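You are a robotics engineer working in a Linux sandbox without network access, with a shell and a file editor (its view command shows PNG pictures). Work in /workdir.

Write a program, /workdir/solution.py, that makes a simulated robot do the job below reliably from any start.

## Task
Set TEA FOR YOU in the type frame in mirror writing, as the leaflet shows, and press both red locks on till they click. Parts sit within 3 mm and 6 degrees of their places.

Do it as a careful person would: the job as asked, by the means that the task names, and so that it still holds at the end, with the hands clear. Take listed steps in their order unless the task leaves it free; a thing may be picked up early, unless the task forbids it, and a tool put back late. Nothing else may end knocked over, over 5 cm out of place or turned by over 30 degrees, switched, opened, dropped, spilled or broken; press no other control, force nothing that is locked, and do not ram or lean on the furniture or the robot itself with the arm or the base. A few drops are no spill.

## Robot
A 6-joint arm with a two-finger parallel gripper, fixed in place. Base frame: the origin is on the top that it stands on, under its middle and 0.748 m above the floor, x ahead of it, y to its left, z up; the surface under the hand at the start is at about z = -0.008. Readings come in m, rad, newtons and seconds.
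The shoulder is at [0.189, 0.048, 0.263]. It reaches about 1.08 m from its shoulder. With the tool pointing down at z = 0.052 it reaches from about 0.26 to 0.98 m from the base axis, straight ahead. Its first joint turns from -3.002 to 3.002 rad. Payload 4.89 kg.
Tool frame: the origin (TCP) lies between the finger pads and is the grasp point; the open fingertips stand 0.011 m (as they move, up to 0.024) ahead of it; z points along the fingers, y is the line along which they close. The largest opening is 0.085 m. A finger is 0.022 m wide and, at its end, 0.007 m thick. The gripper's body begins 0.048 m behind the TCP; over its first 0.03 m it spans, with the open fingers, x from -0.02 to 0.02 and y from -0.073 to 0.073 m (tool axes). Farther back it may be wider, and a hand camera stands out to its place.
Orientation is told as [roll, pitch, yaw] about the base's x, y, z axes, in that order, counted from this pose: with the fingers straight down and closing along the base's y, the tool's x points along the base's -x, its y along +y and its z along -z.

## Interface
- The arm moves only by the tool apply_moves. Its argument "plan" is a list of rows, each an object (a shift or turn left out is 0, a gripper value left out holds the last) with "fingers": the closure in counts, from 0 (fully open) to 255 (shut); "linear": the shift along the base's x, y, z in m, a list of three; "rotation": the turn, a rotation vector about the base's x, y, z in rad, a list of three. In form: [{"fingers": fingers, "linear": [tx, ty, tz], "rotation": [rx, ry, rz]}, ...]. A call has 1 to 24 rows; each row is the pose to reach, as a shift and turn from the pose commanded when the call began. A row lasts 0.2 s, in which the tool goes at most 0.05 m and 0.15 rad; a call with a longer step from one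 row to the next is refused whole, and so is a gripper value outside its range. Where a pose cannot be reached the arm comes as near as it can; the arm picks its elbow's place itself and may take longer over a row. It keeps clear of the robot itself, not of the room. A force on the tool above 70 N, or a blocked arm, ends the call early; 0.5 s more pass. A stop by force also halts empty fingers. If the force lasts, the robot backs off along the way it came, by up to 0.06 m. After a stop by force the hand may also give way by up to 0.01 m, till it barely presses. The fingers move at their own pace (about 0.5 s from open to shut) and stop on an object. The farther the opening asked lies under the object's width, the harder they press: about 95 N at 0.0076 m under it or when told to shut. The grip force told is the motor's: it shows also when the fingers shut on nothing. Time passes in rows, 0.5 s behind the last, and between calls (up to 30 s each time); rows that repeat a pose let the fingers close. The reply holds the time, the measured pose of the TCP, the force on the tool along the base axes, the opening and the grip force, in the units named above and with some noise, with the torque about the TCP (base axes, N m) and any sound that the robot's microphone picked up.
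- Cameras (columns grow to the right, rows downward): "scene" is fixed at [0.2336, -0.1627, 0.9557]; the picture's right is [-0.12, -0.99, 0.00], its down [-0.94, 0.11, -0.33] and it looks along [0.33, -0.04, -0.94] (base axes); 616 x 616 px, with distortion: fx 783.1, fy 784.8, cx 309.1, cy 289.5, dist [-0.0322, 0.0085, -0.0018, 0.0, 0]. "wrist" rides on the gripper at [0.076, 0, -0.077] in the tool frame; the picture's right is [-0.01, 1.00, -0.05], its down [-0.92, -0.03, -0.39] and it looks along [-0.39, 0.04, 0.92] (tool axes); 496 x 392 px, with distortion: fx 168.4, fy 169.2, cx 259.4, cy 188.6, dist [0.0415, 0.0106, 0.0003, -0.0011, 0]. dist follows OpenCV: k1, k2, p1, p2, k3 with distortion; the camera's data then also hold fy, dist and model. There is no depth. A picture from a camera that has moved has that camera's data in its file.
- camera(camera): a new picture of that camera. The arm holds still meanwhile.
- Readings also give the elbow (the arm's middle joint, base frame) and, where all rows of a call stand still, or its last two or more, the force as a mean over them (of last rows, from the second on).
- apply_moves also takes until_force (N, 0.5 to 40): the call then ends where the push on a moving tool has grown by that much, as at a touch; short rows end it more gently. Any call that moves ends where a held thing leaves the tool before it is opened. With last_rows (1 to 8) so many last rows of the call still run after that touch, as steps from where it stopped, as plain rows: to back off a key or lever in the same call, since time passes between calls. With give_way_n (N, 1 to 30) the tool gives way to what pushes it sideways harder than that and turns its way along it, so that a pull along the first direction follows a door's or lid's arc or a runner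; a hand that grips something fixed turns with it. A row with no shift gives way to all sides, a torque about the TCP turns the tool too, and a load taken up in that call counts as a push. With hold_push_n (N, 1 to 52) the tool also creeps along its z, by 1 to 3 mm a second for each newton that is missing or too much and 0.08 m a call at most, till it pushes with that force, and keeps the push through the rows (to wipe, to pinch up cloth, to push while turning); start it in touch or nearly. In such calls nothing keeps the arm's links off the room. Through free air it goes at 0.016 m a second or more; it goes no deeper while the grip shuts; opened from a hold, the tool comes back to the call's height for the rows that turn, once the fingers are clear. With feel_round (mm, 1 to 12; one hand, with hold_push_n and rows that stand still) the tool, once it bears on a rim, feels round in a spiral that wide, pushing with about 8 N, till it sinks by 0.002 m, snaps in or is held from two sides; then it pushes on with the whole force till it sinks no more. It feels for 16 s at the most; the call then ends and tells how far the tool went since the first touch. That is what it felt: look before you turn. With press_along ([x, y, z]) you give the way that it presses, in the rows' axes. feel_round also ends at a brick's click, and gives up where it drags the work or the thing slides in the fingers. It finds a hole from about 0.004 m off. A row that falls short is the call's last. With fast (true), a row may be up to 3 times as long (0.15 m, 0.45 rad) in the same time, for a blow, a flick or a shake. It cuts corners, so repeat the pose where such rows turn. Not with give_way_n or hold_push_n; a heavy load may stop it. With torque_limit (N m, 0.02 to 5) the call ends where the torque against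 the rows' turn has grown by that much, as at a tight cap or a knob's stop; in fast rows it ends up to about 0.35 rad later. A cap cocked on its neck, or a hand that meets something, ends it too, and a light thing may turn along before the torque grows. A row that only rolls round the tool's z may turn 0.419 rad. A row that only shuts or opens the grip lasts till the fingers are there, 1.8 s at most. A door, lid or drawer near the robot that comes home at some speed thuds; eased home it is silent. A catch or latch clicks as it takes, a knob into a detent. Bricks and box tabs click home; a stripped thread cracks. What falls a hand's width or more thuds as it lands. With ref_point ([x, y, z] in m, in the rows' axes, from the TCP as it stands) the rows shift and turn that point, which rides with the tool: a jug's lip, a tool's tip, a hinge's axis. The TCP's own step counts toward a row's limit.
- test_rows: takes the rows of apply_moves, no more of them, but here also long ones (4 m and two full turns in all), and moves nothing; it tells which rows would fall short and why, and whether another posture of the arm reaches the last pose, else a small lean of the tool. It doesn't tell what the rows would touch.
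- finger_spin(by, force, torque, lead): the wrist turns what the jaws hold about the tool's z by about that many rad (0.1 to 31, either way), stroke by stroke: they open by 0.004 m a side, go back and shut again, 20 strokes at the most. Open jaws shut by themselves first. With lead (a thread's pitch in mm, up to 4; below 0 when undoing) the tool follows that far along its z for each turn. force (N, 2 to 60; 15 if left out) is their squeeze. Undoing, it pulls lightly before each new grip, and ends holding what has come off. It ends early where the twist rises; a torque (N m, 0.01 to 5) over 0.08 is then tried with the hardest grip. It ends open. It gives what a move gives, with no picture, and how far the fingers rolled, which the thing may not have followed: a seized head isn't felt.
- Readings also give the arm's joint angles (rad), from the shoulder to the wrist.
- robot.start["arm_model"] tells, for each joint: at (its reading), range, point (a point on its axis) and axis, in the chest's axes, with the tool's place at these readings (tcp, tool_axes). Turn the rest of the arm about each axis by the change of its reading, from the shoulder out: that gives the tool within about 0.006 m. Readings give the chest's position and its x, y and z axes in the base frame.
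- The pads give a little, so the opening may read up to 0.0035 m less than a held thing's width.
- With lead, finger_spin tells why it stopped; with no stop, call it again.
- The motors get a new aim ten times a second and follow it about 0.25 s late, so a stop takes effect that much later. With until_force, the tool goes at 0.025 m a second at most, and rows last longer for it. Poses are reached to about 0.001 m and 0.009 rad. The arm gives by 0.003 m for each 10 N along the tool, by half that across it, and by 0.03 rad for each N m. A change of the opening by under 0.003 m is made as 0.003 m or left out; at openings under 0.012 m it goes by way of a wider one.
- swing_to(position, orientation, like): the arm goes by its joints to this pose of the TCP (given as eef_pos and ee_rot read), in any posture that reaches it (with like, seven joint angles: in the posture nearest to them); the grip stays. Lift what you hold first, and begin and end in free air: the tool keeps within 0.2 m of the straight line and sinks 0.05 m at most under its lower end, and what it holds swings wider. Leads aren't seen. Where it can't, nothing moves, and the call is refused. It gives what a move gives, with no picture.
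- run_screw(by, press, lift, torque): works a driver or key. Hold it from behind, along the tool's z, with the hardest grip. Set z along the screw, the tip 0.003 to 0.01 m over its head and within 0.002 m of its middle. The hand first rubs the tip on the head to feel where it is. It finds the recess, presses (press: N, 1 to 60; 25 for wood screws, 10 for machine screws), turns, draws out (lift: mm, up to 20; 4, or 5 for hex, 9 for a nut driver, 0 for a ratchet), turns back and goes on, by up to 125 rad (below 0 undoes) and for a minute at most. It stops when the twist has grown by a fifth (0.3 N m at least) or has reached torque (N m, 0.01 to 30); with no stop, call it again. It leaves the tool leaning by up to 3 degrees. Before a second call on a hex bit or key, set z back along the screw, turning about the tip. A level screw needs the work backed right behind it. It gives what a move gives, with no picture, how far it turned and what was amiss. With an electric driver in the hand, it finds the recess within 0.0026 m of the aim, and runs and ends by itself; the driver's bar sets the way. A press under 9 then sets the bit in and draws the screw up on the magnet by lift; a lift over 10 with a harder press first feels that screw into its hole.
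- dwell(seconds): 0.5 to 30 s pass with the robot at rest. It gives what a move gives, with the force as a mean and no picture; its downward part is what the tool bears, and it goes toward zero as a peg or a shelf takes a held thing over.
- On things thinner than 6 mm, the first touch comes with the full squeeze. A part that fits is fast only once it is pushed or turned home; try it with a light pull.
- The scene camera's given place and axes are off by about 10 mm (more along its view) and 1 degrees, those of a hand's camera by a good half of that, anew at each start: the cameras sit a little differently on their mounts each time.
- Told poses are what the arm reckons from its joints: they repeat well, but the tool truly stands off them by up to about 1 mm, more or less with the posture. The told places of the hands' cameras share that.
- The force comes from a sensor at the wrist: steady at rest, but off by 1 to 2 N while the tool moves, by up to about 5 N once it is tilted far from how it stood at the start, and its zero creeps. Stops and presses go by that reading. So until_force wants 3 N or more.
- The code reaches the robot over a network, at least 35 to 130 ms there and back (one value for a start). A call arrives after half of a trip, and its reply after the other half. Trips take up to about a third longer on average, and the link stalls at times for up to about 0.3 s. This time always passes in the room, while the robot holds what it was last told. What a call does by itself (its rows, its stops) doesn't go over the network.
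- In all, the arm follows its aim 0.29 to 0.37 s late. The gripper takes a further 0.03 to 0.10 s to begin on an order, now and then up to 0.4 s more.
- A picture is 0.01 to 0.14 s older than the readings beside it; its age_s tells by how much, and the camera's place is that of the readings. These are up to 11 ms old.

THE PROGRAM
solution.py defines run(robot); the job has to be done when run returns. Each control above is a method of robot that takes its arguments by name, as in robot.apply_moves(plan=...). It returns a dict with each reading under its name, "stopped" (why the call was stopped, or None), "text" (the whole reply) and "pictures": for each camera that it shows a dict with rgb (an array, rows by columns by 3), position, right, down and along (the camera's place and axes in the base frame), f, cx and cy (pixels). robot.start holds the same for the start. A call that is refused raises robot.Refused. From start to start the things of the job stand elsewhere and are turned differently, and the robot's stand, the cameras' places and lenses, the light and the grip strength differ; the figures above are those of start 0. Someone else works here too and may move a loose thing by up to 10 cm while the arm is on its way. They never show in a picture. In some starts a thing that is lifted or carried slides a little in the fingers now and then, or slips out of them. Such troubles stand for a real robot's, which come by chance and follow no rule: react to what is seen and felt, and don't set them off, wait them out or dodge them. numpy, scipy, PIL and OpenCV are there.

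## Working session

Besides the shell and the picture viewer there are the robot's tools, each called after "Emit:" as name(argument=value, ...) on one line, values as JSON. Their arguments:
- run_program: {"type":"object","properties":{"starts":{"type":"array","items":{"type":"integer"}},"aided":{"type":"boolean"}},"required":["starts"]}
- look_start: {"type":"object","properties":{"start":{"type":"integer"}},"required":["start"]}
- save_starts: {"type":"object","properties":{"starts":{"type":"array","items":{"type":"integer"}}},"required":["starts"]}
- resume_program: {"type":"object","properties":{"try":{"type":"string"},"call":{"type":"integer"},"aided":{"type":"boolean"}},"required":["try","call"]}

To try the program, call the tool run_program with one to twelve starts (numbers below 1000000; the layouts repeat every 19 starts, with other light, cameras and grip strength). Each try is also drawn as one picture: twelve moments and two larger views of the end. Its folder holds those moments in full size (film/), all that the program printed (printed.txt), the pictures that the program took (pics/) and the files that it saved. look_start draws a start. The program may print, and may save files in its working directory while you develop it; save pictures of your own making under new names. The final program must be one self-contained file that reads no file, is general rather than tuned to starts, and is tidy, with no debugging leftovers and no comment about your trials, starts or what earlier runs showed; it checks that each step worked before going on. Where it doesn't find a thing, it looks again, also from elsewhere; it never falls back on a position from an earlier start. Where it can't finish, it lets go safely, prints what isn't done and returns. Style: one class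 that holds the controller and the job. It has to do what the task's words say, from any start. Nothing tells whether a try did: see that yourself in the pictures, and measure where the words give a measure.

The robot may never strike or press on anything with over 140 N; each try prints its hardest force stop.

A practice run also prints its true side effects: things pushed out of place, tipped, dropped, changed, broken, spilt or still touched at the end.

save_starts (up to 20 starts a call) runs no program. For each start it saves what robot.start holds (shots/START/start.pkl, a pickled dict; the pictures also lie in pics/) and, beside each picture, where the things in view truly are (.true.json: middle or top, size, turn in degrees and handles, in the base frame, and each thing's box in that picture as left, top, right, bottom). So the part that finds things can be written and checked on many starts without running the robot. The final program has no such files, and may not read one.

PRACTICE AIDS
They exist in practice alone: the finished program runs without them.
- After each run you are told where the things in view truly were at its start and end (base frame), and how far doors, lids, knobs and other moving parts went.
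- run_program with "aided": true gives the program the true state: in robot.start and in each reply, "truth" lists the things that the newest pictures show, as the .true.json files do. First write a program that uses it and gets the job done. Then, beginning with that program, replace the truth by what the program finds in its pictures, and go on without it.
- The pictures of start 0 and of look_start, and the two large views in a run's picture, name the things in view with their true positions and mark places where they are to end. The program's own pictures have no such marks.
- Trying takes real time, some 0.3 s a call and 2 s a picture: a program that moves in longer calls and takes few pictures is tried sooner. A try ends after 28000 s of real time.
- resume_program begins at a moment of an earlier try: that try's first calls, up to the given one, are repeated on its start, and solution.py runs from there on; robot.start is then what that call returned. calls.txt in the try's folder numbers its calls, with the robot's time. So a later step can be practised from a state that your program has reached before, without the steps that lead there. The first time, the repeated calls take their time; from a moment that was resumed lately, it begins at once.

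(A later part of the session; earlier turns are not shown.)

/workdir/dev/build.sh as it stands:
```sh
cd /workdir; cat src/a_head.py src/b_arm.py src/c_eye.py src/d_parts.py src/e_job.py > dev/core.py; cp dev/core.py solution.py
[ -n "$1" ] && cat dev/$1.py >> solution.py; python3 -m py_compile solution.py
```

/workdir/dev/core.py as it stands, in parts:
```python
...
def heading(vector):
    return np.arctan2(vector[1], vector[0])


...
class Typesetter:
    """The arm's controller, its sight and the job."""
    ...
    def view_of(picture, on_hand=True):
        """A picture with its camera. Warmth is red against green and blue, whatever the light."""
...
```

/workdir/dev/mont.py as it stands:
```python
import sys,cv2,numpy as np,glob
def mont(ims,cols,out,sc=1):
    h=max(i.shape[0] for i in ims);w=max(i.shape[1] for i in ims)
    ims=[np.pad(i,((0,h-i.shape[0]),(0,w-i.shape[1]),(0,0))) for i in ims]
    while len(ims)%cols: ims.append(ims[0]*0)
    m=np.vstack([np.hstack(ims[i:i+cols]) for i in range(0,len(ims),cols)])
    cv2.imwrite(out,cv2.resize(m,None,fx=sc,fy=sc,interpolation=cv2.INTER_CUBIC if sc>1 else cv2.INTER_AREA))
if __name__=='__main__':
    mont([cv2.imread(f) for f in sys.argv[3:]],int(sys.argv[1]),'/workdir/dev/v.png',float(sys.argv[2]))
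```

```bash
cd /workdir && cat src/c_eye.py; cat src/e_job.py; cat dev/harness0.py
```

```text
    # ------------------------------------------------------------------ pictures

    @staticmethod
    def view_of(picture, on_hand=True):
        """A picture with its camera. Warmth is red against green and blue, whatever the light."""
        rgb = cv2.GaussianBlur(np.asarray(picture["rgb"], np.float32), (0, 0), 0.55)
        tone = np.log(rgb + 6)
        told = np.column_stack([picture["right"], picture["down"], picture["along"]])
        free = np.zeros(rgb.shape[:2], np.float32)
        free[3:-3, 3:-3] = 1
        return SimpleNamespace(
            rgb=rgb, tone=tone, warmth=tone @ np.float32([1, -0.5, -0.5]), free=free,
            light=np.sqrt(rgb @ np.float32([0.6, 0.4, 0])), on_hand=on_hand,
            place=np.array(picture["position"], float), axes=Rotation.from_matrix(told).as_matrix(),
            focus=np.array([picture["f"], picture.get("fy", picture["f"])]),
            middle=np.array([picture["cx"], picture["cy"]]), lens=picture.get("dist", [0.0] * 5))

    def eye(self, view):
        """Where a view was taken from, with the mount's error taken out."""
        return view.place + view.axes @ self.mount_error[:3] * view.on_hand

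    def project(self, view, points):
        axes = view.axes @ turn(self.mount_error[3:] * view.on_hand)
        local = (points - self.eye(view)) @ axes
        x, y = (local[..., n] / np.maximum(local[..., 2], 0.004) for n in (0, 1))
        k1, k2, p1, p2, k3 = view.lens
        square = np.minimum(x * x + y * y, 3.0)
        bend = 1 + square * (k1 + square * (k2 + square * k3))
        bend = bend + np.clip(2 * (p1 * y + p2 * x), -0.1, 0.1)
        pixels = np.stack([x * bend + p2 * square, y * bend + p1 * square], -1)
        return pixels * view.focus + view.middle

    def outside(self, view, bodies, margin=2):
        """The mask of the pixels that none of the boxes covers."""
        covered = np.zeros(view.free.shape, np.uint8)
        for body in bodies:
            pixels = np.round(self.project(view, box_points(body))).astype(np.int32)
            cv2.fillConvexPoly(covered, cv2.convexHull(pixels), 1)
        return np.float32(1 - cv2.dilate(covered, np.ones((2 * margin + 1,) * 2, np.uint8)))

    def hiding(self, views, bodies):
        """The views with some boxes masked out."""
        return [changed(view, free=view.free * self.outside(view, bodies)) for view in views]

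    def look(self):
        """A new view from the wrist, with the hand masked out."""
        self.send([{}])
        view = self.view_of(self.robot.camera(camera="wrist")["pictures"]["wrist"])
        place, axes = self.measured()
        hand = self.hand(self.reply["finger_gap"])[:-3]
        return self.hiding([view], [box(place + axes @ b.centre, axes, b.size) for b in hand])[0]

    def look_from(self, eye, yaw, tilt=0.0):
        """A list with the view from a camera position; empty if the hand cannot get there."""
        place = eye - tool_axes([0, 0, 0, yaw, tilt]) @ self.camera_place
        return [self.look()] if self.travel(self.pose_at(place, yaw, tilt), FULL_GAP) else []

    def look_at(self, point, yaw, slant=0.3, distance=0.15, tilt=0.0):
        """As look_from, for a point seen along a heading, at a slant from straight above."""
        ray = turn(UP * yaw) @ [np.sin(slant), 0.0, -np.cos(slant)]
        return self.look_from(point - distance * ray, yaw, tilt)

    def sharpness(self, view, points, normal=UP):
        """Pixels per square millimetre with which a view shows a surface at these points."""
        rays = self.eye(view) - points
        return (view.focus[0] * MM) ** 2 * np.maximum(rays @ normal, 0) / length(rays) ** 3

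    def warmth_map(self, views, grid):
        """The mean warmth over a level grid, and where it was seen at all."""
        total = weights = 0
        for view in views:
            pixels = self.project(view, grid)
            weight = sample(view.free, pixels) * self.sharpness(view, grid)
            total, weights = total + weight * sample(view.warmth, pixels), weights + weight
        return np.float32(total / (weights + 1e-9)), weights > 1e-3

    def edges_seen(self, view, body, edges, outline_only=False):
        """A body's edge samples that face a view, with their pixels and outward normals there."""
        rays = (self.eye(view) - body.centre) @ body.axes - edges[:, 0]
        facing = np.einsum("nkj,nj->nk", edges[:, 2:], rays / length(rays)[:, None])
        sliver = (facing.min(1) > 0) & (facing.min(1) < 0.12)
        edges = edges[(facing.max(1) > 0) & ((facing.min(1) <= 0) if outline_only else ~sliver)]
        local = edges[:, :1] + 0.1 * MM * np.stack(
            [0 * edges[:, 1], edges[:, 1], edges[:, 2] + edges[:, 3]], 1)
        pixels, along, out = self.project(view, body.centre + local @ body.axes.T).swapaxes(0, 1)
        normals = (along - pixels)[:, ::-1] * (1, -1) / (length(along - pixels)[:, None] + 1e-12)
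        normals *= np.where(((out - pixels) * normals).sum(1) < 0, -1, 1)[:, None]
        free = sample(view.free, pixels) > 0.99
        return edges[free], pixels[free], normals[free]

    def match_edges(self, view, body, edges, reach, by_warmth=False):
        """Looks across each edge for the strongest step within `reach` pixels.

        By warmth only the outline is sought, as a step from the body down to the teal board.
        Gives the body's points, the pixels found for them and the normals.
        """
        edges, pixels, normals = self.edges_seen(view, body, edges, by_warmth)
        if not len(edges):
            return edges[:, 0], pixels, normals
        offsets = np.arange(-reach - 0.5, reach + 0.51, 0.125)
        lines = pixels[:, None] + offsets[:, None] * normals[:, None]
        profile = sample(view.warmth if by_warmth else view.rgb, lines)
        steps = profile[:, :-8] - profile[:, 8:]
        steps = ndimage.gaussian_filter1d(steps, 8 if by_warmth else 2, axis=1, mode="nearest")
        steps = steps if by_warmth else length(steps) / (profile.mean((1, 2))[:, None] + 10)
        peaks = steps * (steps >= ndimage.maximum_filter1d(steps, 5, axis=1))
        peaks[:, [0, -1]] = 0
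        peaks *= (1 - 0.6 * (offsets[4:-4] / reach) ** 2) * sample(view.free, lines)[:, 4:-4]
        found = peaks.max(1) > 0.03
        pixels = pixels + offsets[4:-4][peaks.argmax(1), None] * normals
        return edges[found, 0], pixels[found], normals[found]

    def edge_misses(self, views, matches, body, scale=1.0):
        """How many pixels a body's edges lie beside those found."""
        return np.concatenate([
            ((self.project(view, body.centre + scale * points @ body.axes.T) - pixels)
             * normals).sum(1) for view, (points, pixels, normals) in zip(views, matches)])

    def fit_edges(self, views, body, edges, reaches, by_warmth=False):
        """Slides and turns a body on its support until its edges lie on those in the views.

        The body returned tells as `fit` the share of its edges that do.
        """
        def moved(x):
            return changed(body, centre=body.centre + (x[0], x[1], 0),
                           axes=turn(UP * x[2]) @ body.axes)

        def misses(x):
            return np.r_[self.edge_misses(views, matches, moved(x)), x * (30, 30, 1)]

        for reach in reaches:
            matches = [self.match_edges(view, body, edges, reach, by_warmth) for view in views]
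            body = moved(solve(misses, np.zeros(3), np.full(3, 1e-5), soft=reach / 3))
        seen = sum(len(self.edges_seen(view, body, edges, by_warmth)[0]) for view in views)
        close = np.abs(self.edge_misses(views, matches, body)) < (1.5 if by_warmth else 0.8)
        return changed(body, fit=close.sum() / max(seen, len(edges) / 5))

    # ------------------------------------------------------------------ frame, board, leaflet

    def frame_edges(self):
        top = FRAME[2] / 2
        edges = np.concatenate([box_edges(FRAME, 5), rectangle_edges(*LABEL, top, 4),
                                *(rectangle_edges(0, y, *CHANNEL[:2], top, 4) for y, _ in ROWS)])
        edges[:, 0] *= self.unit
        return edges[edges[:, 1, 2] == 0]

    def search_frame(self, views, around, span, yaws):
        """The best match for a grey rectangle with a yellow label on teal, and how good it is."""
        step, middle = 2 * MM, np.r_[around[:2], self.board_z + FRAME[2] * self.unit]
        grid = plane_grid(middle, np.eye(3), (span + 0.24,) * 2, step)
        warmth, seen = self.warmth_map(views, grid)
        if not seen.any():
            return None, 0.0
        teal = np.percentile(warmth[seen], 8)
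        warmth = np.float32(np.clip(np.where(seen, warmth - teal, 0.15), 0, 1.1))
        patch, best = plane_grid(np.zeros(3), np.eye(3), (0.24, 0.24), step), (None, 0.0)
        for yaw in yaws:
            local = (patch @ turn(UP * yaw))[..., :2] / self.unit
            beyond = (np.abs(local) - FRAME[:2] / 2).max(-1)
            label = (np.abs(local - LABEL[:2]) < np.array(LABEL[2:]) / 2).all(-1)
            window = np.float32(beyond < 16)
            model = np.float32(beyond < 0) + label
            model = (model - model[window > 0].mean()) * window
            sums = [cv2.matchTemplate(image, kernel, cv2.TM_CCORR) for image, kernel in
                    ((warmth, model), (warmth, window), (warmth ** 2, window))]
            spread = np.maximum(sums[2] - sums[1] ** 2 / window.sum(), 0.005 * window.sum())
            _, score, _, (x, y) = cv2.minMaxLoc(sums[0] / np.sqrt(spread * (model ** 2).sum()))
            if score > best[1]:
                centre = grid[y + len(patch) // 2, x + len(patch) // 2]
                best = box(centre - UP * FRAME[2] / 2 * self.unit, turn(UP * yaw),
                           FRAME * self.unit), score
        return best

    def guess_board(self):
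        """Where most teal lies within the arm's reach, by the fixed camera."""
        view = self.view_of(self.robot.start["pictures"]["scene"], on_hand=False)
        view.free *= view.rgb[..., 2] < 150
        grid = plane_grid(UP * self.board_z, np.eye(3), (2.0, 2.0), 0.01)
        warmth, seen = self.warmth_map([view], grid)
        teal = seen & (warmth < np.median(view.warmth) - 0.3)
        votes = ndimage.gaussian_filter(np.float32(teal), 12) * (np.abs(length(grid) - 0.56) < 0.1)
        return grid[np.unravel_index(votes.argmax(), votes.shape)]

    def find_frame(self):
        """Looks down from above the leaflet's height, first where the board seems to be."""
        height = self.board_z + 0.32
        self.shift(UP * max(0.0, height - self.aim[2]))
        sweep = [turn(UP * angle) @ [0.56, 0.0, 0.0] for angle in (-1.2, -0.6, 0.0, 0.6, 1.2, 1.8)]
        for spot in [self.guess_board(), *sweep]:
            if self.travel(self.pose_at(np.r_[spot[:2], height], heading(spot)), FULL_GAP):
                view = self.look()
                frame, score = self.search_frame([view], spot, 0.5, np.radians(range(0, 360, 6)))
                if score > 0.68:
                    self.frame = frame
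                    if self.calibrate(view):
                        return
        raise RuntimeError("the type frame was not found")

    def calibrate(self, overview):
        """Finds the camera mount's error and the frame's place, height and size from all sides."""
        yaw, views, centres = heading(self.frame.axes[:, 0]), [], []
        outward = yaw + np.pi * (self.frame.axes[:, 0] @ self.frame.centre < 0)
        taken = [overview]
        for side, slant, distance, tilt in (
                (outward, 0.25, 0.19, 0.0), (outward, 0.75, 0.21, -0.45), (outward, -0.1, 0.2, 0.4),
                (yaw + 1.57, 0.2, 0.175, 0.0), (yaw + 1.57, 0.6, 0.2, -0.3),
                (2 * yaw + np.pi - outward + 0.4 * np.cos(outward - yaw + np.pi), 0.25, 0.18, 0.0),
                (yaw - 1.57, 0.1, 0.19, 0.0)):
            taken += self.look_at(self.frame.centre, side, slant, distance, tilt)
        yaws = yaw + np.radians([-4, 0, 4, 176, 180, 184])
        found = [self.search_frame([view], self.frame.centre, 0.07, yaws) for view in taken]
        for view, (frame, score) in zip(taken, found):
            if score > 0.6:
                views.append(view)
                centres.append(self.project(view, frame.centre + UP * frame.size[2] / 2))
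        if len(views) < 4:
            return False
        yaw = heading(sum(frame.axes[:, 0] * score for frame, score in found if score > 0.6))
        edges, unit = self.frame_edges(), self.unit

        def adopt(x):
            self.mount_error, self.unit = x[:6], unit * x[10]
            self.frame = box(x[6:9], turn(UP * x[9]), FRAME * self.unit)
            self.board_z = x[8] - self.frame.size[2] / 2
            return np.r_[x[:3] * 100, x[3:6] * 50, x[9] - yaw, x[10] - 1]

        def centre_misses(x):
            prior, top = adopt(x), self.frame.centre + UP * self.frame.size[2] / 4
            return np.r_[np.ravel([self.project(view, top) for view in views]) - np.ravel(centres),
                         prior]

        def edge_misses(x):
            return np.r_[adopt(x), self.edge_misses(views, matches, self.frame, x[10] / scale)]

        steps = np.full(11, 1e-5)
        x = solve(centre_misses, np.r_[np.zeros(6), self.frame.centre, yaw, 1.0], steps)
        for reach in (9, 6, 4, 2.5, 2, 1.5, 1.5):
            adopt(x)
            edges, scale = self.frame_edges(), x[10]
            matches = [self.match_edges(view, self.frame, edges, reach, reach > 3) for view in views]
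            x = solve(edge_misses, x, steps, soft=reach / 4, rounds=4)
        adopt(x)
        self.overviews = views
        return self.fit_edges(views, self.frame, self.frame_edges(), [1.5]).fit > 0.6

    def measure_board(self, views):
        """The teal rectangle round the frame."""
        middle = np.r_[self.frame.centre[:2], self.board_z]
        grid = plane_grid(middle, self.frame.axes, (1.0, 0.6), 2 * MM)
        warmth, seen = self.warmth_map(views, grid)
        beside = box_distance(self.frame, grid)
        self.teal = np.median(warmth[(beside > 0.01) & (beside < 0.06)])
        self.grey = np.median(warmth[beside < MM])
        mask = ndimage.binary_opening(seen & (warmth < (self.teal + self.grey) / 2), iterations=3)
        labels, _ = ndimage.label(mask)
        mask = labels == np.bincount(labels[mask & (beside < 0.06)]).argmax()
        corners = cv2.boxPoints(cv2.minAreaRect(np.float32(grid[mask][:, :2])))
        sides = np.roll(corners, 1, 0) - corners
        axes = turn(UP * heading(max(sides, key=lambda side: side @ self.frame.axes[:2, 0])))
        self.board = box(np.r_[corners.mean(0), self.board_z], axes,
                         np.r_[np.ptp(corners @ axes[:2, :2], axis=0) + 2 * MM, 0.0])

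    def measure_leaflet(self, views):
        """Finds the leaning sheet behind the board by its side edges: paper against wood."""
        up_sheet = np.array([0.0, np.sin(LEAFLET_LEAN), np.cos(LEAFLET_LEAN)])
        axes = self.board.axes @ np.column_stack([[1, 0, 0], up_sheet, np.cross([1, 0, 0], up_sheet)])
        back = self.board.centre + self.board.axes[:, 1] * (self.board.size[1] / 2 + 0.02)
        feet = plane_grid(back - UP * BOARD_THICKNESS, self.board.axes, (0.4, 0.04), 0.004)
        feet, contrast = feet.reshape(-1, 1, 3), 0
        for view, side in product(views, (-1, 1)):
            rim = (feet + side * LEAFLET_WIDTH / 2 * axes[:, 0]
                   + np.linspace(0.005, 0.15, 12)[:, None] * axes[:, 1])
            paper, wood = (self.project(view, rim + side * d * axes[:, 0]) for d in (-0.004, 0.004))
            off_grey = [np.abs(sample(view.warmth, pixels) - self.grey) for pixels in (wood, paper)]
            contrast += (np.clip(off_grey[0] - off_grey[1], -0.15, 0.15)
                         * sample(view.free, paper) * sample(view.free, wood)).sum(1)
        self.leaflet = box(feet[contrast.argmax(), 0] + LEAFLET_LENGTH / 2 * axes[:, 1]
                           - 0.015 * axes[:, 2], axes, (LEAFLET_WIDTH, LEAFLET_LENGTH, 0.03))

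    def survey(self, lines, height):
        """Views along lines beside the board's middle, from one end to the other and back."""
        along = self.board.axes[:, 0] * np.sign(self.board.axes[:, 0] @ self.board.centre)
        stations, views = np.linspace(-0.47, 0.42, 5) * self.board.size[0], []
        for n, line in enumerate(lines):
            for station in stations[::(-1) ** n]:
                eye = self.board.centre + station * along + line * self.board.axes[:, 1] + UP * height
                for share, yaw in ((0.0, 0.0), (0.2, 1.5), (0.2, -1.5), (0.4, 1.5), (0.4, -1.5)):
                    nearer = eye + share * (self.board.centre + UP * 0.35 - eye)
                    seen = self.look_from(nearer, heading(along) + yaw)
                    if seen:
                        views += seen
                        break
        return views

    def run(self):
        self.find_frame()
        self.measure_board(self.overviews)
        self.measure_leaflet(self.overviews)
        self.first=(self.board,self.leaflet)
        views = self.overviews + self.survey((0.06, -0.16), 0.21)
        self.measure_board(views)
        self.measure_leaflet(views)
        self.views=views


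def run(robot):
    Typesetter(robot).run()


import pickle, time, traceback
class Spy:
    def __init__(s,r): s.r=r; s.start=r.start; s.Refused=r.Refused; s.truth={}; s.pics=[]; s.tests=0; s.note(r.start)
    def note(s,rep):
        for t in rep.get('truth') or []: s.truth[(t['name'],tuple(np.round(np.array(t['centre'])*100)))]=t
        return rep
    def apply_moves(s,**k):
        r=s.r.apply_moves(**k)
        if r['stopped'] or 'out of reach' in r['text']: print('STOP',r['text'].split('\n')[-1])
        return r
    def test_rows(s,**k): s.tests+=1; return s.r.test_rows(**k)
    def camera(s,**k): r=s.note(s.r.camera(**k)); s.pics.append(r['pictures']['wrist']); return r
class Dbg(Typesetter):
    def look(self):
        v=super().look(); self.robot.pics[-1]['free']=np.packbits(v.free>0); v.n=len(self.robot.pics)-1; return v
def run(robot):
    spy=Spy(robot); j=Dbg(spy); t=time.process_time()
    try: j.run()
    except Exception: traceback.print_exc()
    st={k:(vars(v) if isinstance(v,SimpleNamespace) else v) for k,v in vars(j).items() if k in('mount_error','unit','frame','board','leaflet','board_z','teal','grey')}
    pickle.dump(dict(start=dict(robot.start),pics=spy.pics,truth=list(spy.truth.values()),state=st,used=[v.n for v in getattr(j,'views',[])]),open('log.pkl','wb'))
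    print('cpu',round(time.process_time()-t,1),'pics',len(spy.pics),'calib',len(j.overviews),'tests',spy.tests,'mount',np.round(j.mount_error*1000,1),'unit',round(j.unit*1000,4))
```

```bash
cd /workdir && ls dev runs && cat dev/f.py | head -120; python3 - <<'E'
import pickle, numpy as np
L=pickle.load(open('runs/013_start2/log.pkl','rb'))
for t in L['truth']: print(t)
print(L['state'])
print(L['used'])
E
```

```text
dev:
all.png
all0.png
all1.png
all2.png
all3.png
base.py
build.sh
cam.py
core.py
f.py
g.py
harness0.py
leaf0.png
m.py
mont.py
t.py
t2.py
t3.py
v.png
x2.npy

runs:
002_start1
004_start0
005_start2
006_start2
007_start12
008_start2
009_start2
010_start2
011_start2
012_start12
013_start18
013_start2
013_start25
013_start3
013_start34
013_start35
013_start4
013_start9
import sys; sys.path.insert(0,'dev')
from cam import *; from mont import mont; from base import *
from scipy.optimize import least_squares
L=[r for r in pickle.load(open('runs/005_start2/log.pkl','rb')) if r['tag']=='frame']
C=[Cam(r['pictures']['wrist']) for r in L]
for c in C: c.im=cv2.GaussianBlur(c.rgb.astype('float32'),(0,0),0.6)
def rect(x0,x1,y0,y1):
    P=[];N=[]
    for a,b,n in [((x0,y0),(x1,y0),(0,-1)),((x0,y1),(x1,y1),(0,1)),((x0,y0),(x0,y1),(-1,0)),((x1,y0),(x1,y1),(1,0))]:
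        k=30 if n[1] else 12
        t=np.linspace(.08,.92,k)[:,None]; P.append(np.array(a)*(1-t)+np.array(b)*t); N.append(np.tile(n,(k,1)))
    return np.vstack(P),np.vstack(N)
def model(x):
    s=x[10:]
    rs=[rect(-s[0],s[0],-s[1],s[1]),rect(s[2],s[3],s[4],s[5]),rect(s[2],s[3],s[6],s[7])]
    P=np.vstack([r[0] for r in rs]);N=np.vstack([r[1] for r in rs]); R=rz(x[9])
    return np.c_[P,np.zeros(len(P))]@R.T+x[6:9],np.c_[N,np.zeros(len(P))]@R.T
x=np.r_[np.zeros(6),0.156,-0.563,0.024,np.radians(-104),.085,.0467,-.070,.070,.008,.032,-.032,-.008]
# coarse: per view 2d shift
def coarse(c,x):
    P,N=model(x); uv=c.proj(P); n=c.proj(P+N*1e-3)-uv; t=c.proj(P+np.cross(N,[0,0,1])*1e-3)-uv; n=t[:,::-1]*[1,-1]; n/=np.linalg.norm(n,axis=1)[:,None]
    l=np.log(cv2.GaussianBlur(c.im,(0,0),1)+10); gx=cv2.Sobel(l,-1,1,0)/8; gy=cv2.Sobel(l,-1,0,1)/8
    best=(0,)
    for dx in range(-22,23):
        for dy in range(-22,23):
            q=np.round(uv+[dx,dy]).astype(int).clip(0,[495,391]); g=np.linalg.norm(gx[q[:,1],q[:,0]]*n[:,:1]+gy[q[:,1],q[:,0]]*n[:,1:],axis=1)
            best=max(best,(np.minimum(g,.12).mean(),dx,dy))
    return uv+best[1:]
obs=[coarse(c,x) for c in C]
def res0(y):
    xx=np.r_[y,x[10:]]; P,N=model(xx); o=[]
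    for c,u in zip(C,obs): c.set(xx); o.append((c.proj(P)-u).mean(0))
    return np.r_[np.concatenate(o),y[:3]/.01,y[3:6]/.02]
r=least_squares(res0,x[:10],x_scale=.001,loss='soft_l1'); x[:10]=r.x; print(np.round(r.fun,1),x[:10])
for rad in (4,3,2,2,1.5,1.5):
    P,N=model(x); obs=[]
    for c in C:
        c.set(x); uv=c.proj(P); t=c.proj(P+np.cross(N,[0,0,1])*1e-3)-uv; n=t[:,::-1]*[1,-1]; n/=np.linalg.norm(n,axis=1)[:,None]
        d=np.arange(-rad-.5,rad+.51,.125); pr=cv2.remap(c.im,(uv[:,None]+d[None,:,None]*n[:,None]).astype('float32'),None,cv2.INTER_CUBIC)
        g=np.linalg.norm(pr[:,8:]-pr[:,:-8],axis=2); k=g.argmax(1); ok=(k>0)&(k<g.shape[1]-1)&(g.max(1)>4)
        obs.append((uv+d[4:-4][k][:,None]*n,n,ok))
    def res(x,full=False):
        P,N=model(x); o=[]
        for c,(u,n,ok) in zip(C,obs): c.set(x); o.append(((c.proj(P)-u)*n).sum(1)*ok)
        return np.array(o) if full else np.concatenate(o)
    r=least_squares(res,x,x_scale=.001,loss='soft_l1',f_scale=.3); x=r.x; print(rad,np.median(abs(r.fun)).round(3),np.round(x*1000,2))
print(np.round(np.median(abs(res(x,True)),axis=1),2))
R=rz(x[9]); ims=[]
for c in C[:9]:
    im=c.patch(x[6:9],R[:,0],R[:,1],620,360,0.0003)[:,:,::-1]; ims.append((255*(im/255.)**0.6).astype('uint8'))
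mont(ims,3,'dev/v.png'); np.save('dev/x2.npy',x)
{'name': 'leaf block', 'centre': [0.208, -0.778, 0.02], 'size': [0.035, 0.023, 0.023], 'yaw': 14.0, 'tilt': 0, 'foot_top_z': [0.009, 0.031]}
{'name': 'letter a block', 'centre': [0.001, -0.815, 0.02], 'size': [0.017, 0.023, 0.023], 'yaw': 48.0, 'tilt': 0, 'foot_top_z': [0.009, 0.031]}
{'name': 'letter e block', 'centre': [0.076, -0.509, 0.02], 'size': [0.017, 0.023, 0.023], 'yaw': -36.0, 'tilt': 0, 'foot_top_z': [0.009, 0.031]}
{'name': 'letter t block', 'centre': [0.08, -0.857, 0.02], 'size': [0.017, 0.023, 0.023], 'yaw': -70.0, 'tilt': 0, 'foot_top_z': [0.009, 0.031]}
{'name': 'leaf block', 'centre': [0.261, -0.745, 0.02], 'size': [0.035, 0.023, 0.023], 'yaw': 73.0, 'tilt': 0, 'foot_top_z': [0.009, 0.031]}
{'name': 'letter u block', 'centre': [-0.034, -0.637, 0.009], 'size': [0.017, 0.023, 0.023], 'yaw': -119.0, 'tilt': 90, 'foot_top_z': [-0.002, 0.021]}
{'name': 'letter o block', 'centre': [0.247, -0.275, 0.02], 'size': [0.017, 0.023, 0.023], 'yaw': 142.0, 'tilt': 0, 'foot_top_z': [0.009, 0.031]}
{'name': 'letter y block', 'centre': [0.289, -0.546, 0.02], 'size': [0.017, 0.023, 0.023], 'yaw': 174.0, 'tilt': 0, 'foot_top_z': [0.009, 0.031]}
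{'name': 'space block', 'centre': [0.159, -0.679, 0.017], 'size': [0.017, 0.023, 0.017], 'yaw': -12.0, 'tilt': 0, 'foot_top_z': [0.009, 0.026]}
{'name': 'letter r block', 'centre': [0.09, -0.737, 0.02], 'size': [0.017, 0.023, 0.023], 'yaw': 32.0, 'tilt': 0, 'foot_top_z': [0.009, 0.031]}
{'name': 'letter o block', 'centre': [0.183, -0.356, 0.02], 'size': [0.017, 0.023, 0.023], 'yaw': 176.0, 'tilt': 0, 'foot_top_z': [0.009, 0.031]}
{'name': 'letter f block', 'centre': [0.095, -0.475, 0.02], 'size': [0.017, 0.023, 0.023], 'yaw': -117.0, 'tilt': 0, 'foot_top_z': [0.009, 0.031]}
{'name': 'red lock', 'centre': [0.338, -0.473, 0.016], 'size': [0.015, 0.023, 0.02], 'yaw': 128.0, 'tilt': 90, 'foot_top_z': [0.009, 0.024]}
{'name': 'red lock', 'centre': [0.295, -0.449, 0.016], 'size': [0.015, 0.023, 0.02], 'yaw': -139.0, 'tilt': 90, 'foot_top_z': [0.009, 0.024]}
{'name': 'type frame', 'centre': [0.156, -0.563, 0.016], 'size': [0.172, 0.095, 0.015], 'yaw': -104.0, 'tilt': 0, 'foot_top_z': [0.009, 0.024]}
{'name': 'teal project board', 'centre': [0.175, -0.567, 0.003], 'size': [0.64, 0.309, 0.011], 'yaw': -104.0, 'tilt': 0, 'foot_top_z': [-0.002, 0.009]}
{'name': 'letter p block', 'centre': [0.028, -0.741, 0.02], 'size': [0.017, 0.023, 0.023], 'yaw': -96.0, 'tilt': 0, 'foot_top_z': [0.009, 0.031]}
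{'name': 'letter l block', 'centre': [0.141, -0.284, 0.02], 'size': [0.017, 0.023, 0.023], 'yaw': -104.0, 'tilt': 0, 'foot_top_z': [0.009, 0.031]}
{'name': 'leaflet', 'centre': [0.437, -0.632, 0.13], 'size': [0.42, 0.193, 0.265], 'yaw': -104.0, 'tilt': 0, 'foot_top_z': [-0.002, 0.263]}
{'mount_error': array([ 0.00174682,  0.00338074, -0.00083014,  0.00525698, -0.00208924,
        0.00513091]), 'unit': np.float64(0.0009626571274694421), 'frame': {'centre': array([ 0.15582262, -0.56215122,  0.01669581]), 'axes': array([[-0.24868144,  0.96858533,  0.        ],
       [-0.96858533, -0.24868144,  0.        ],
       [ 0.        ,  0.        ,  1.        ]]), 'size': array([0.17135297, 0.0943404 , 0.01540251])}, 'board': {'centre': array([ 0.17431822, -0.56653321,  0.00899455]), 'axes': array([[-0.2423039,  0.9702004,  0.       ],
       [-0.9702004, -0.2423039,  0.       ],
       [ 0.       ,  0.       ,  1.       ]]), 'size': array([0.63920988, 0.30808548, 0.        ])}, 'leaflet': {'centre': array([ 0.42139904, -0.62824071,  0.12299915]), 'axes': array([[-0.2423039 ,  0.43939046, -0.86499991],
       [-0.9702004 , -0.10973611,  0.21603047],
       [ 0.        ,  0.89156829,  0.45288629]]), 'size': array([0.42 , 0.297, 0.03 ])}, 'board_z': np.float64(0.008994551944182576), 'teal': np.float32(-0.3917344), 'grey': np.float32(0.114429675)}
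[0, 1, 2, 3, 4, 5, 6, 7, 8, 9, 10, 11, 12, 13, 14, 15, 16]
```

```bash
cd /workdir && cat > dev/off.py <<'E'
import sys,pickle,glob,time; sys.path.insert(0,'/workdir/dev')
import numpy as np, cv2
import core
from core import *
from mont import mont
np.set_printoptions(suppress=True,linewidth=170,precision=4)
class Fake:
    class Refused(Exception): pass
    def __init__(s,start): s.start=start
def load(path):
    L=pickle.load(open(path+'/log.pkl','rb')); j=Typesetter(Fake(L['start']))
    for k,v in L['state'].items(): setattr(j,k,SimpleNamespace(**v) if isinstance(v,dict) else v)
    V=[]
    for p in L['pics']:
        v=j.view_of(p)
        if 'free' in p: v.free=np.float32(np.unpackbits(p['free'])[:v.free.size].reshape(v.free.shape))
        V.append(v)
    return j,V,L['truth'],L
def tr(T,name): return [t for t in T if name in t['name']][0]
RUNS=['runs/012_start12']+sorted(glob.glob('runs/013_start*'))
E
cat > dev/e1.py <<'E'
from off import *
for r in RUNS:
    j,V,T,L=load(r); f=tr(T,'type frame'); b=tr(T,'board'); l=tr(T,'leaflet')
    print(r[5:], 'mount',np.round(j.mount_error*1e3,1))
    print('  frame d',np.round((j.frame.centre-f['centre'])*1e3,1),'size',np.round(j.frame.size*1e3,1),f['size'],'yaw',round(np.degrees(heading(j.frame.axes[:,0])),1),f['yaw'],'z',round(j.board_z*1e3,1),f['foot_top_z'])
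    print('  board d',np.round((j.board.centre-b['centre'])*1e3,1)[:2],'size',np.round((j.board.size-b['size'])*1e3,1)[:2],'yaw',round(np.degrees(heading(j.board.axes[:,0])),1),b['yaw'],' leaflet d',np.round((j.leaflet.centre-l['centre'])@j.board.axes*1e3,1),l['size'],l['yaw'])
E
sh dev/build.sh; python3 dev/e1.py
```

```text
012_start12 mount [ -0.3  -2.9 -10.7  -4.3  -8.2   4.4]
  frame d [ 0.4 -0.3  0.1] size [173.   95.2  15.5] [0.172, 0.095, 0.015] yaw 165.2 165.0 z 9.3 [0.01, 0.025]
  board d [0.2 0.5] size [-1.2 -0.7] yaw 165.4 165.0  leaflet d [ -0.3 -15.5  -6.7] [0.42, 0.193, 0.265] 165.0
013_start18 mount [  3.5  -2.    7.6 -10.1  -8.   -1.4]
  frame d [ 0.1 -0.2 -0.4] size [171.2  94.3  15.4] [0.17, 0.094, 0.015] yaw -89.7 -89.0 z 9.9 [0.01, 0.026]
  board d [0.5 0.8] size [-2.1  0.3] yaw -89.5 -89.0  leaflet d [  2.8 -13.5  -7.1] [0.42, 0.193, 0.265] -89.0
013_start2 mount [ 1.7  3.4 -0.8  5.3 -2.1  5.1]
  frame d [-0.2  0.8  0.7] size [171.4  94.3  15.4] [0.172, 0.095, 0.015] yaw -104.4 -104.0 z 9.0 [0.009, 0.024]
  board d [-0.7  0.5] size [-0.8 -0.9] yaw -104.0 -104.0  leaflet d [  0.1 -16.   -7. ] [0.42, 0.193, 0.265] -104.0Traceback (most recent call last):
  File "/workdir/dev/e1.py", line 3, in <module>
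    j,V,T,L=load(r); f=tr(T,'type frame'); b=tr(T,'board'); l=tr(T,'leaflet')
                                                              ~~^^^^^^^^^^^^^
  File "/workdir/dev/off.py", line 19, in tr
    def tr(T,name): return [t for t in T if name in t['name']][0]
                           ~~~~~~~~~~~~~~~~~~~~~~~~~~~~~~~~~~~^^^
IndexError: list index out of range
```

```bash
cd /workdir && sed -i "s/; l=tr(T,'leaflet')/; l=tr(T+[dict(name='leaflet',centre=[0,0,0],size=0,yaw=0)],'leaflet')/" dev/e1.py && python3 dev/e1.py; python3 - <<'E'
import json,glob,numpy as np
for s in range(38):
    T=[]
    for f in glob.glob(f'/workdir/shots/{s}/pics/*.true.json'): 
        d=json.load(open(f)); T+=d if isinstance(d,list) else d.get('things',[])
    def g(n):
        x=[t for t in T if n in t['name']]; return x[0]['size'] if x else None
    print(s,g('type frame'),g('leaf block'),g('letter'),g('space'),g('lock'),g('board'),g('leaflet'))
E
```

```text
012_start12 mount [ -0.3  -2.9 -10.7  -4.3  -8.2   4.4]
  frame d [ 0.4 -0.3  0.1] size [173.   95.2  15.5] [0.172, 0.095, 0.015] yaw 165.2 165.0 z 9.3 [0.01, 0.025]
  board d [0.2 0.5] size [-1.2 -0.7] yaw 165.4 165.0  leaflet d [ -0.3 -15.5  -6.7] [0.42, 0.193, 0.265] 165.0
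013_start18 mount [  3.5  -2.    7.6 -10.1  -8.   -1.4]
  frame d [ 0.1 -0.2 -0.4] size [171.2  94.3  15.4] [0.17, 0.094, 0.015] yaw -89.7 -89.0 z 9.9 [0.01, 0.026]
  board d [0.5 0.8] size [-2.1  0.3] yaw -89.5 -89.0  leaflet d [  2.8 -13.5  -7.1] [0.42, 0.193, 0.265] -89.0
013_start2 mount [ 1.7  3.4 -0.8  5.3 -2.1  5.1]
  frame d [-0.2  0.8  0.7] size [171.4  94.3  15.4] [0.172, 0.095, 0.015] yaw -104.4 -104.0 z 9.0 [0.009, 0.024]
  board d [-0.7  0.5] size [-0.8 -0.9] yaw -104.0 -104.0  leaflet d [  0.1 -16.   -7. ] [0.42, 0.193, 0.265] -104.0
013_start25 mount [  2.    2.4  -5.2 -10.4   9.8 -11. ]
  frame d [ 0.4 -0.7  0.2] size [167.9  92.5  15.1] [0.168, 0.092, 0.015] yaw -77.3 -78.0 z 5.7 [0.006, 0.021]
  board d [-0.3 -0. ] size [-0.3 -1.2] yaw -77.7 -78.0  leaflet d [501.8 525.8 119.7] 0 0
013_start3 mount [ 4.   2.5  3.7 -2.4  4.7 -1.8]
  frame d [ 0.1 -0.4  0.3] size [165.2  90.9  14.8] [0.167, 0.092, 0.015] yaw 44.0 44.0 z 7.9 [0.008, 0.023]
  board d [-0.2 -1.2] size [-3. -4.] yaw 44.0 44.0  leaflet d [ -1.7 -18.7  -7.1] [0.42, 0.193, 0.265] 45.0
013_start34 mount [-2.   4.8  3.9 -0.8  0.2  2.6]
  frame d [1.  0.5 0.3] size [168.9  93.   15.2] [0.169, 0.093, 0.015] yaw 45.1 45.0 z 10.7 [0.011, 0.026]
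  board d [ 0.5 -0.1] size [-2. -2.] yaw 45.1 45.0  leaflet d [ -0.6 -17.   -7.3] [0.42, 0.193, 0.265] 44.0
013_start35 mount [ 1.3 -8.4 -8.2 -8.6 17.8 -6. ]
  frame d [ 0.7 -1.  -0.2] size [173.5  95.5  15.6] [0.173, 0.095, 0.016] yaw -76.2 -77.0 z 9.0 [0.01, 0.025]
  board d [ 0.7 -0.2] size [-2.8 -1.9] yaw -76.4 -77.0  leaflet d [498.2 576.  123. ] 0 0
013_start4 mount [ -3.9  -0.7   0.6   4.5 -11.3  -5.2]
  frame d [-0.2 -0.3 -0.9] size [172.7  95.1  15.5] [0.173, 0.095, 0.016] yaw -57.4 -57.0 z 9.3 [0.01, 0.025]
  board d [-0.2 -0.1] size [-1. -2.] yaw -57.4 -57.0  leaflet d [  0.5 -15.5  -7.7] [0.42, 0.193, 0.265] -57.0
013_start9 mount [ -1.1   0.2  -1.5 -10.1  -0.2  10.4]
  frame d [-1.  -0.1 -0.8] size [169.   93.1  15.2] [0.169, 0.093, 0.015] yaw -77.2 -77.0 z 0.6 [0.001, 0.016]
  board d [-1.5 -0.8] size [-1. -2.] yaw -77.2 -77.0  leaflet d [  2.  -16.   -8.4] [0.42, 0.193, 0.265] -77.0
0 [0.172, 0.095, 0.015] [0.035, 0.023, 0.023] [0.017, 0.023, 0.023] [0.017, 0.023, 0.017] [0.035, 0.023, 0.023] None None
1 [0.174, 0.096, 0.016] [0.035, 0.023, 0.023] [0.018, 0.023, 0.023] [0.018, 0.023, 0.018] [0.035, 0.023, 0.023] None None
2 None [0.035, 0.023, 0.023] [0.017, 0.023, 0.023] [0.017, 0.023, 0.017] [0.035, 0.023, 0.023] None None
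3 [0.167, 0.092, 0.015] [0.034, 0.022, 0.022] [0.017, 0.022, 0.022] [0.017, 0.022, 0.017] [0.034, 0.022, 0.022] None [0.42, 0.193, 0.265]
4 None [0.035, 0.023, 0.023] [0.017, 0.023, 0.023] [0.017, 0.023, 0.017] [0.035, 0.023, 0.023] None [0.42, 0.193, 0.265]
5 None [0.035, 0.023, 0.023] [0.017, 0.023, 0.023] [0.017, 0.023, 0.017] [0.035, 0.023, 0.023] [0.612, 0.296, 0.012] [0.42, 0.193, 0.265]
6 [0.168, 0.092, 0.015] [0.034, 0.023, 0.022] [0.017, 0.023, 0.022] [0.017, 0.023, 0.017] [0.034, 0.023, 0.022] [0.651, 0.314, 0.012] None
7 [0.167, 0.092, 0.015] [0.034, 0.023, 0.022] [0.017, 0.023, 0.022] [0.017, 0.023, 0.017] [0.034, 0.023, 0.022] None None
8 None [0.036, 0.023, 0.023] [0.018, 0.023, 0.023] [0.018, 0.023, 0.018] [0.036, 0.023, 0.023] None [0.42, 0.193, 0.265]
9 None [0.034, 0.023, 0.022] [0.017, 0.023, 0.022] [0.017, 0.023, 0.017] [0.034, 0.023, 0.022] None [0.42, 0.193, 0.265]
10 [0.171, 0.094, 0.015] [0.035, 0.023, 0.023] [0.017, 0.023, 0.023] [0.017, 0.023, 0.017] [0.035, 0.023, 0.023] None [0.42, 0.193, 0.265]
11 None [0.035, 0.023, 0.023] [0.018, 0.023, 0.023] [0.018, 0.023, 0.018] [0.035, 0.023, 0.023] None [0.42, 0.193, 0.265]
12 None [0.035, 0.023, 0.023] [0.017, 0.023, 0.023] [0.017, 0.023, 0.017] [0.035, 0.023, 0.023] None [0.42, 0.193, 0.265]
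13 None [0.034, 0.023, 0.022] [0.017, 0.023, 0.022] [0.017, 0.023, 0.017] [0.034, 0.023, 0.022] None None
14 None [0.034, 0.023, 0.022] [0.017, 0.023, 0.022] [0.017, 0.023, 0.017] [0.034, 0.023, 0.022] None None
15 None [0.035, 0.023, 0.022] [0.017, 0.023, 0.022] [0.017, 0.023, 0.017] [0.035, 0.023, 0.022] [0.632, 0.306, 0.011] [0.42, 0.193, 0.265]
16 [0.173, 0.095, 0.016] [0.035, 0.023, 0.023] [0.017, 0.023, 0.023] [0.017, 0.023, 0.017] [0.035, 0.023, 0.023] [0.644, 0.31, 0.012] None
17 [0.17, 0.093, 0.015] [0.035, 0.023, 0.022] [0.017, 0.023, 0.022] [0.017, 0.023, 0.017] [0.035, 0.023, 0.022] None [0.42, 0.193, 0.265]
18 None [0.035, 0.023, 0.023] [0.017, 0.023, 0.023] [0.017, 0.023, 0.017] [0.035, 0.023, 0.023] None [0.42, 0.193, 0.265]
19 [0.172, 0.095, 0.015] [0.035, 0.023, 0.023] [0.017, 0.023, 0.023] [0.017, 0.023, 0.017] [0.035, 0.023, 0.023] [0.649, 0.306, 0.012] None
20 None [0.035, 0.023, 0.023] [0.018, 0.023, 0.023] [0.018, 0.023, 0.018] [0.035, 0.023, 0.023] None [0.42, 0.193, 0.265]
21 [0.172, 0.095, 0.015] [0.035, 0.023, 0.023] [0.017, 0.023, 0.023] [0.017, 0.023, 0.017] [0.035, 0.023, 0.023] None None
22 [0.167, 0.092, 0.015] [0.034, 0.022, 0.022] [0.017, 0.022, 0.022] [0.017, 0.022, 0.017] [0.034, 0.022, 0.022] None [0.42, 0.193, 0.265]
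23 [0.173, 0.095, 0.016] [0.035, 0.023, 0.023] [0.017, 0.023, 0.023] [0.017, 0.023, 0.017] [0.035, 0.023, 0.023] None None
24 [0.172, 0.094, 0.015] [0.035, 0.023, 0.023] [0.017, 0.023, 0.023] [0.017, 0.023, 0.017] [0.035, 0.023, 0.023] None [0.42, 0.193, 0.265]
25 [0.168, 0.092, 0.015] [0.034, 0.023, 0.022] [0.017, 0.023, 0.022] [0.017, 0.023, 0.017] [0.034, 0.023, 0.022] [0.651, 0.314, 0.012] None
26 [0.167, 0.092, 0.015] [0.034, 0.023, 0.022] [0.017, 0.023, 0.022] [0.017, 0.023, 0.017] [0.034, 0.023, 0.022] None None
27 [0.174, 0.096, 0.016] [0.036, 0.023, 0.023] [0.018, 0.023, 0.023] [0.018, 0.023, 0.018] [0.036, 0.023, 0.023] None None
28 [0.169, 0.093, 0.015] [0.034, 0.023, 0.022] [0.017, 0.023, 0.022] [0.017, 0.023, 0.017] [0.034, 0.023, 0.022] None [0.42, 0.193, 0.265]
29 [0.171, 0.094, 0.015] [0.035, 0.023, 0.023] [0.017, 0.023, 0.023] [0.017, 0.023, 0.017] [0.035, 0.023, 0.023] [0.621, 0.315, 0.012] None
30 [0.173, 0.095, 0.016] [0.035, 0.023, 0.023] [0.018, 0.023, 0.023] [0.018, 0.023, 0.018] [0.035, 0.023, 0.023] None [0.42, 0.193, 0.265]
31 [0.172, 0.095, 0.015] [0.035, 0.023, 0.023] [0.017, 0.023, 0.023] [0.017, 0.023, 0.017] [0.035, 0.023, 0.023] None [0.42, 0.193, 0.265]
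32 None [0.034, 0.023, 0.022] [0.017, 0.023, 0.022] [0.017, 0.023, 0.017] [0.034, 0.023, 0.022] None None
33 None [0.034, 0.023, 0.022] [0.017, 0.023, 0.022] [0.017, 0.023, 0.017] [0.034, 0.023, 0.022] [0.626, 0.317, 0.012] [0.42, 0.193, 0.265]
34 [0.169, 0.093, 0.015] [0.035, 0.023, 0.022] [0.017, 0.023, 0.022] None [0.035, 0.023, 0.022] [0.632, 0.306, 0.011] None
35 None [0.035, 0.023, 0.023] [0.017, 0.023, 0.023] [0.017, 0.023, 0.017] [0.035, 0.023, 0.023] None None
36 None [0.035, 0.023, 0.022] [0.017, 0.023, 0.022] [0.017, 0.023, 0.017] [0.035, 0.023, 0.022] None None
37 [0.17, 0.094, 0.015] [0.035, 0.023, 0.023] [0.017, 0.023, 0.023] [0.017, 0.023, 0.017] [0.035, 0.023, 0.023] None None
```

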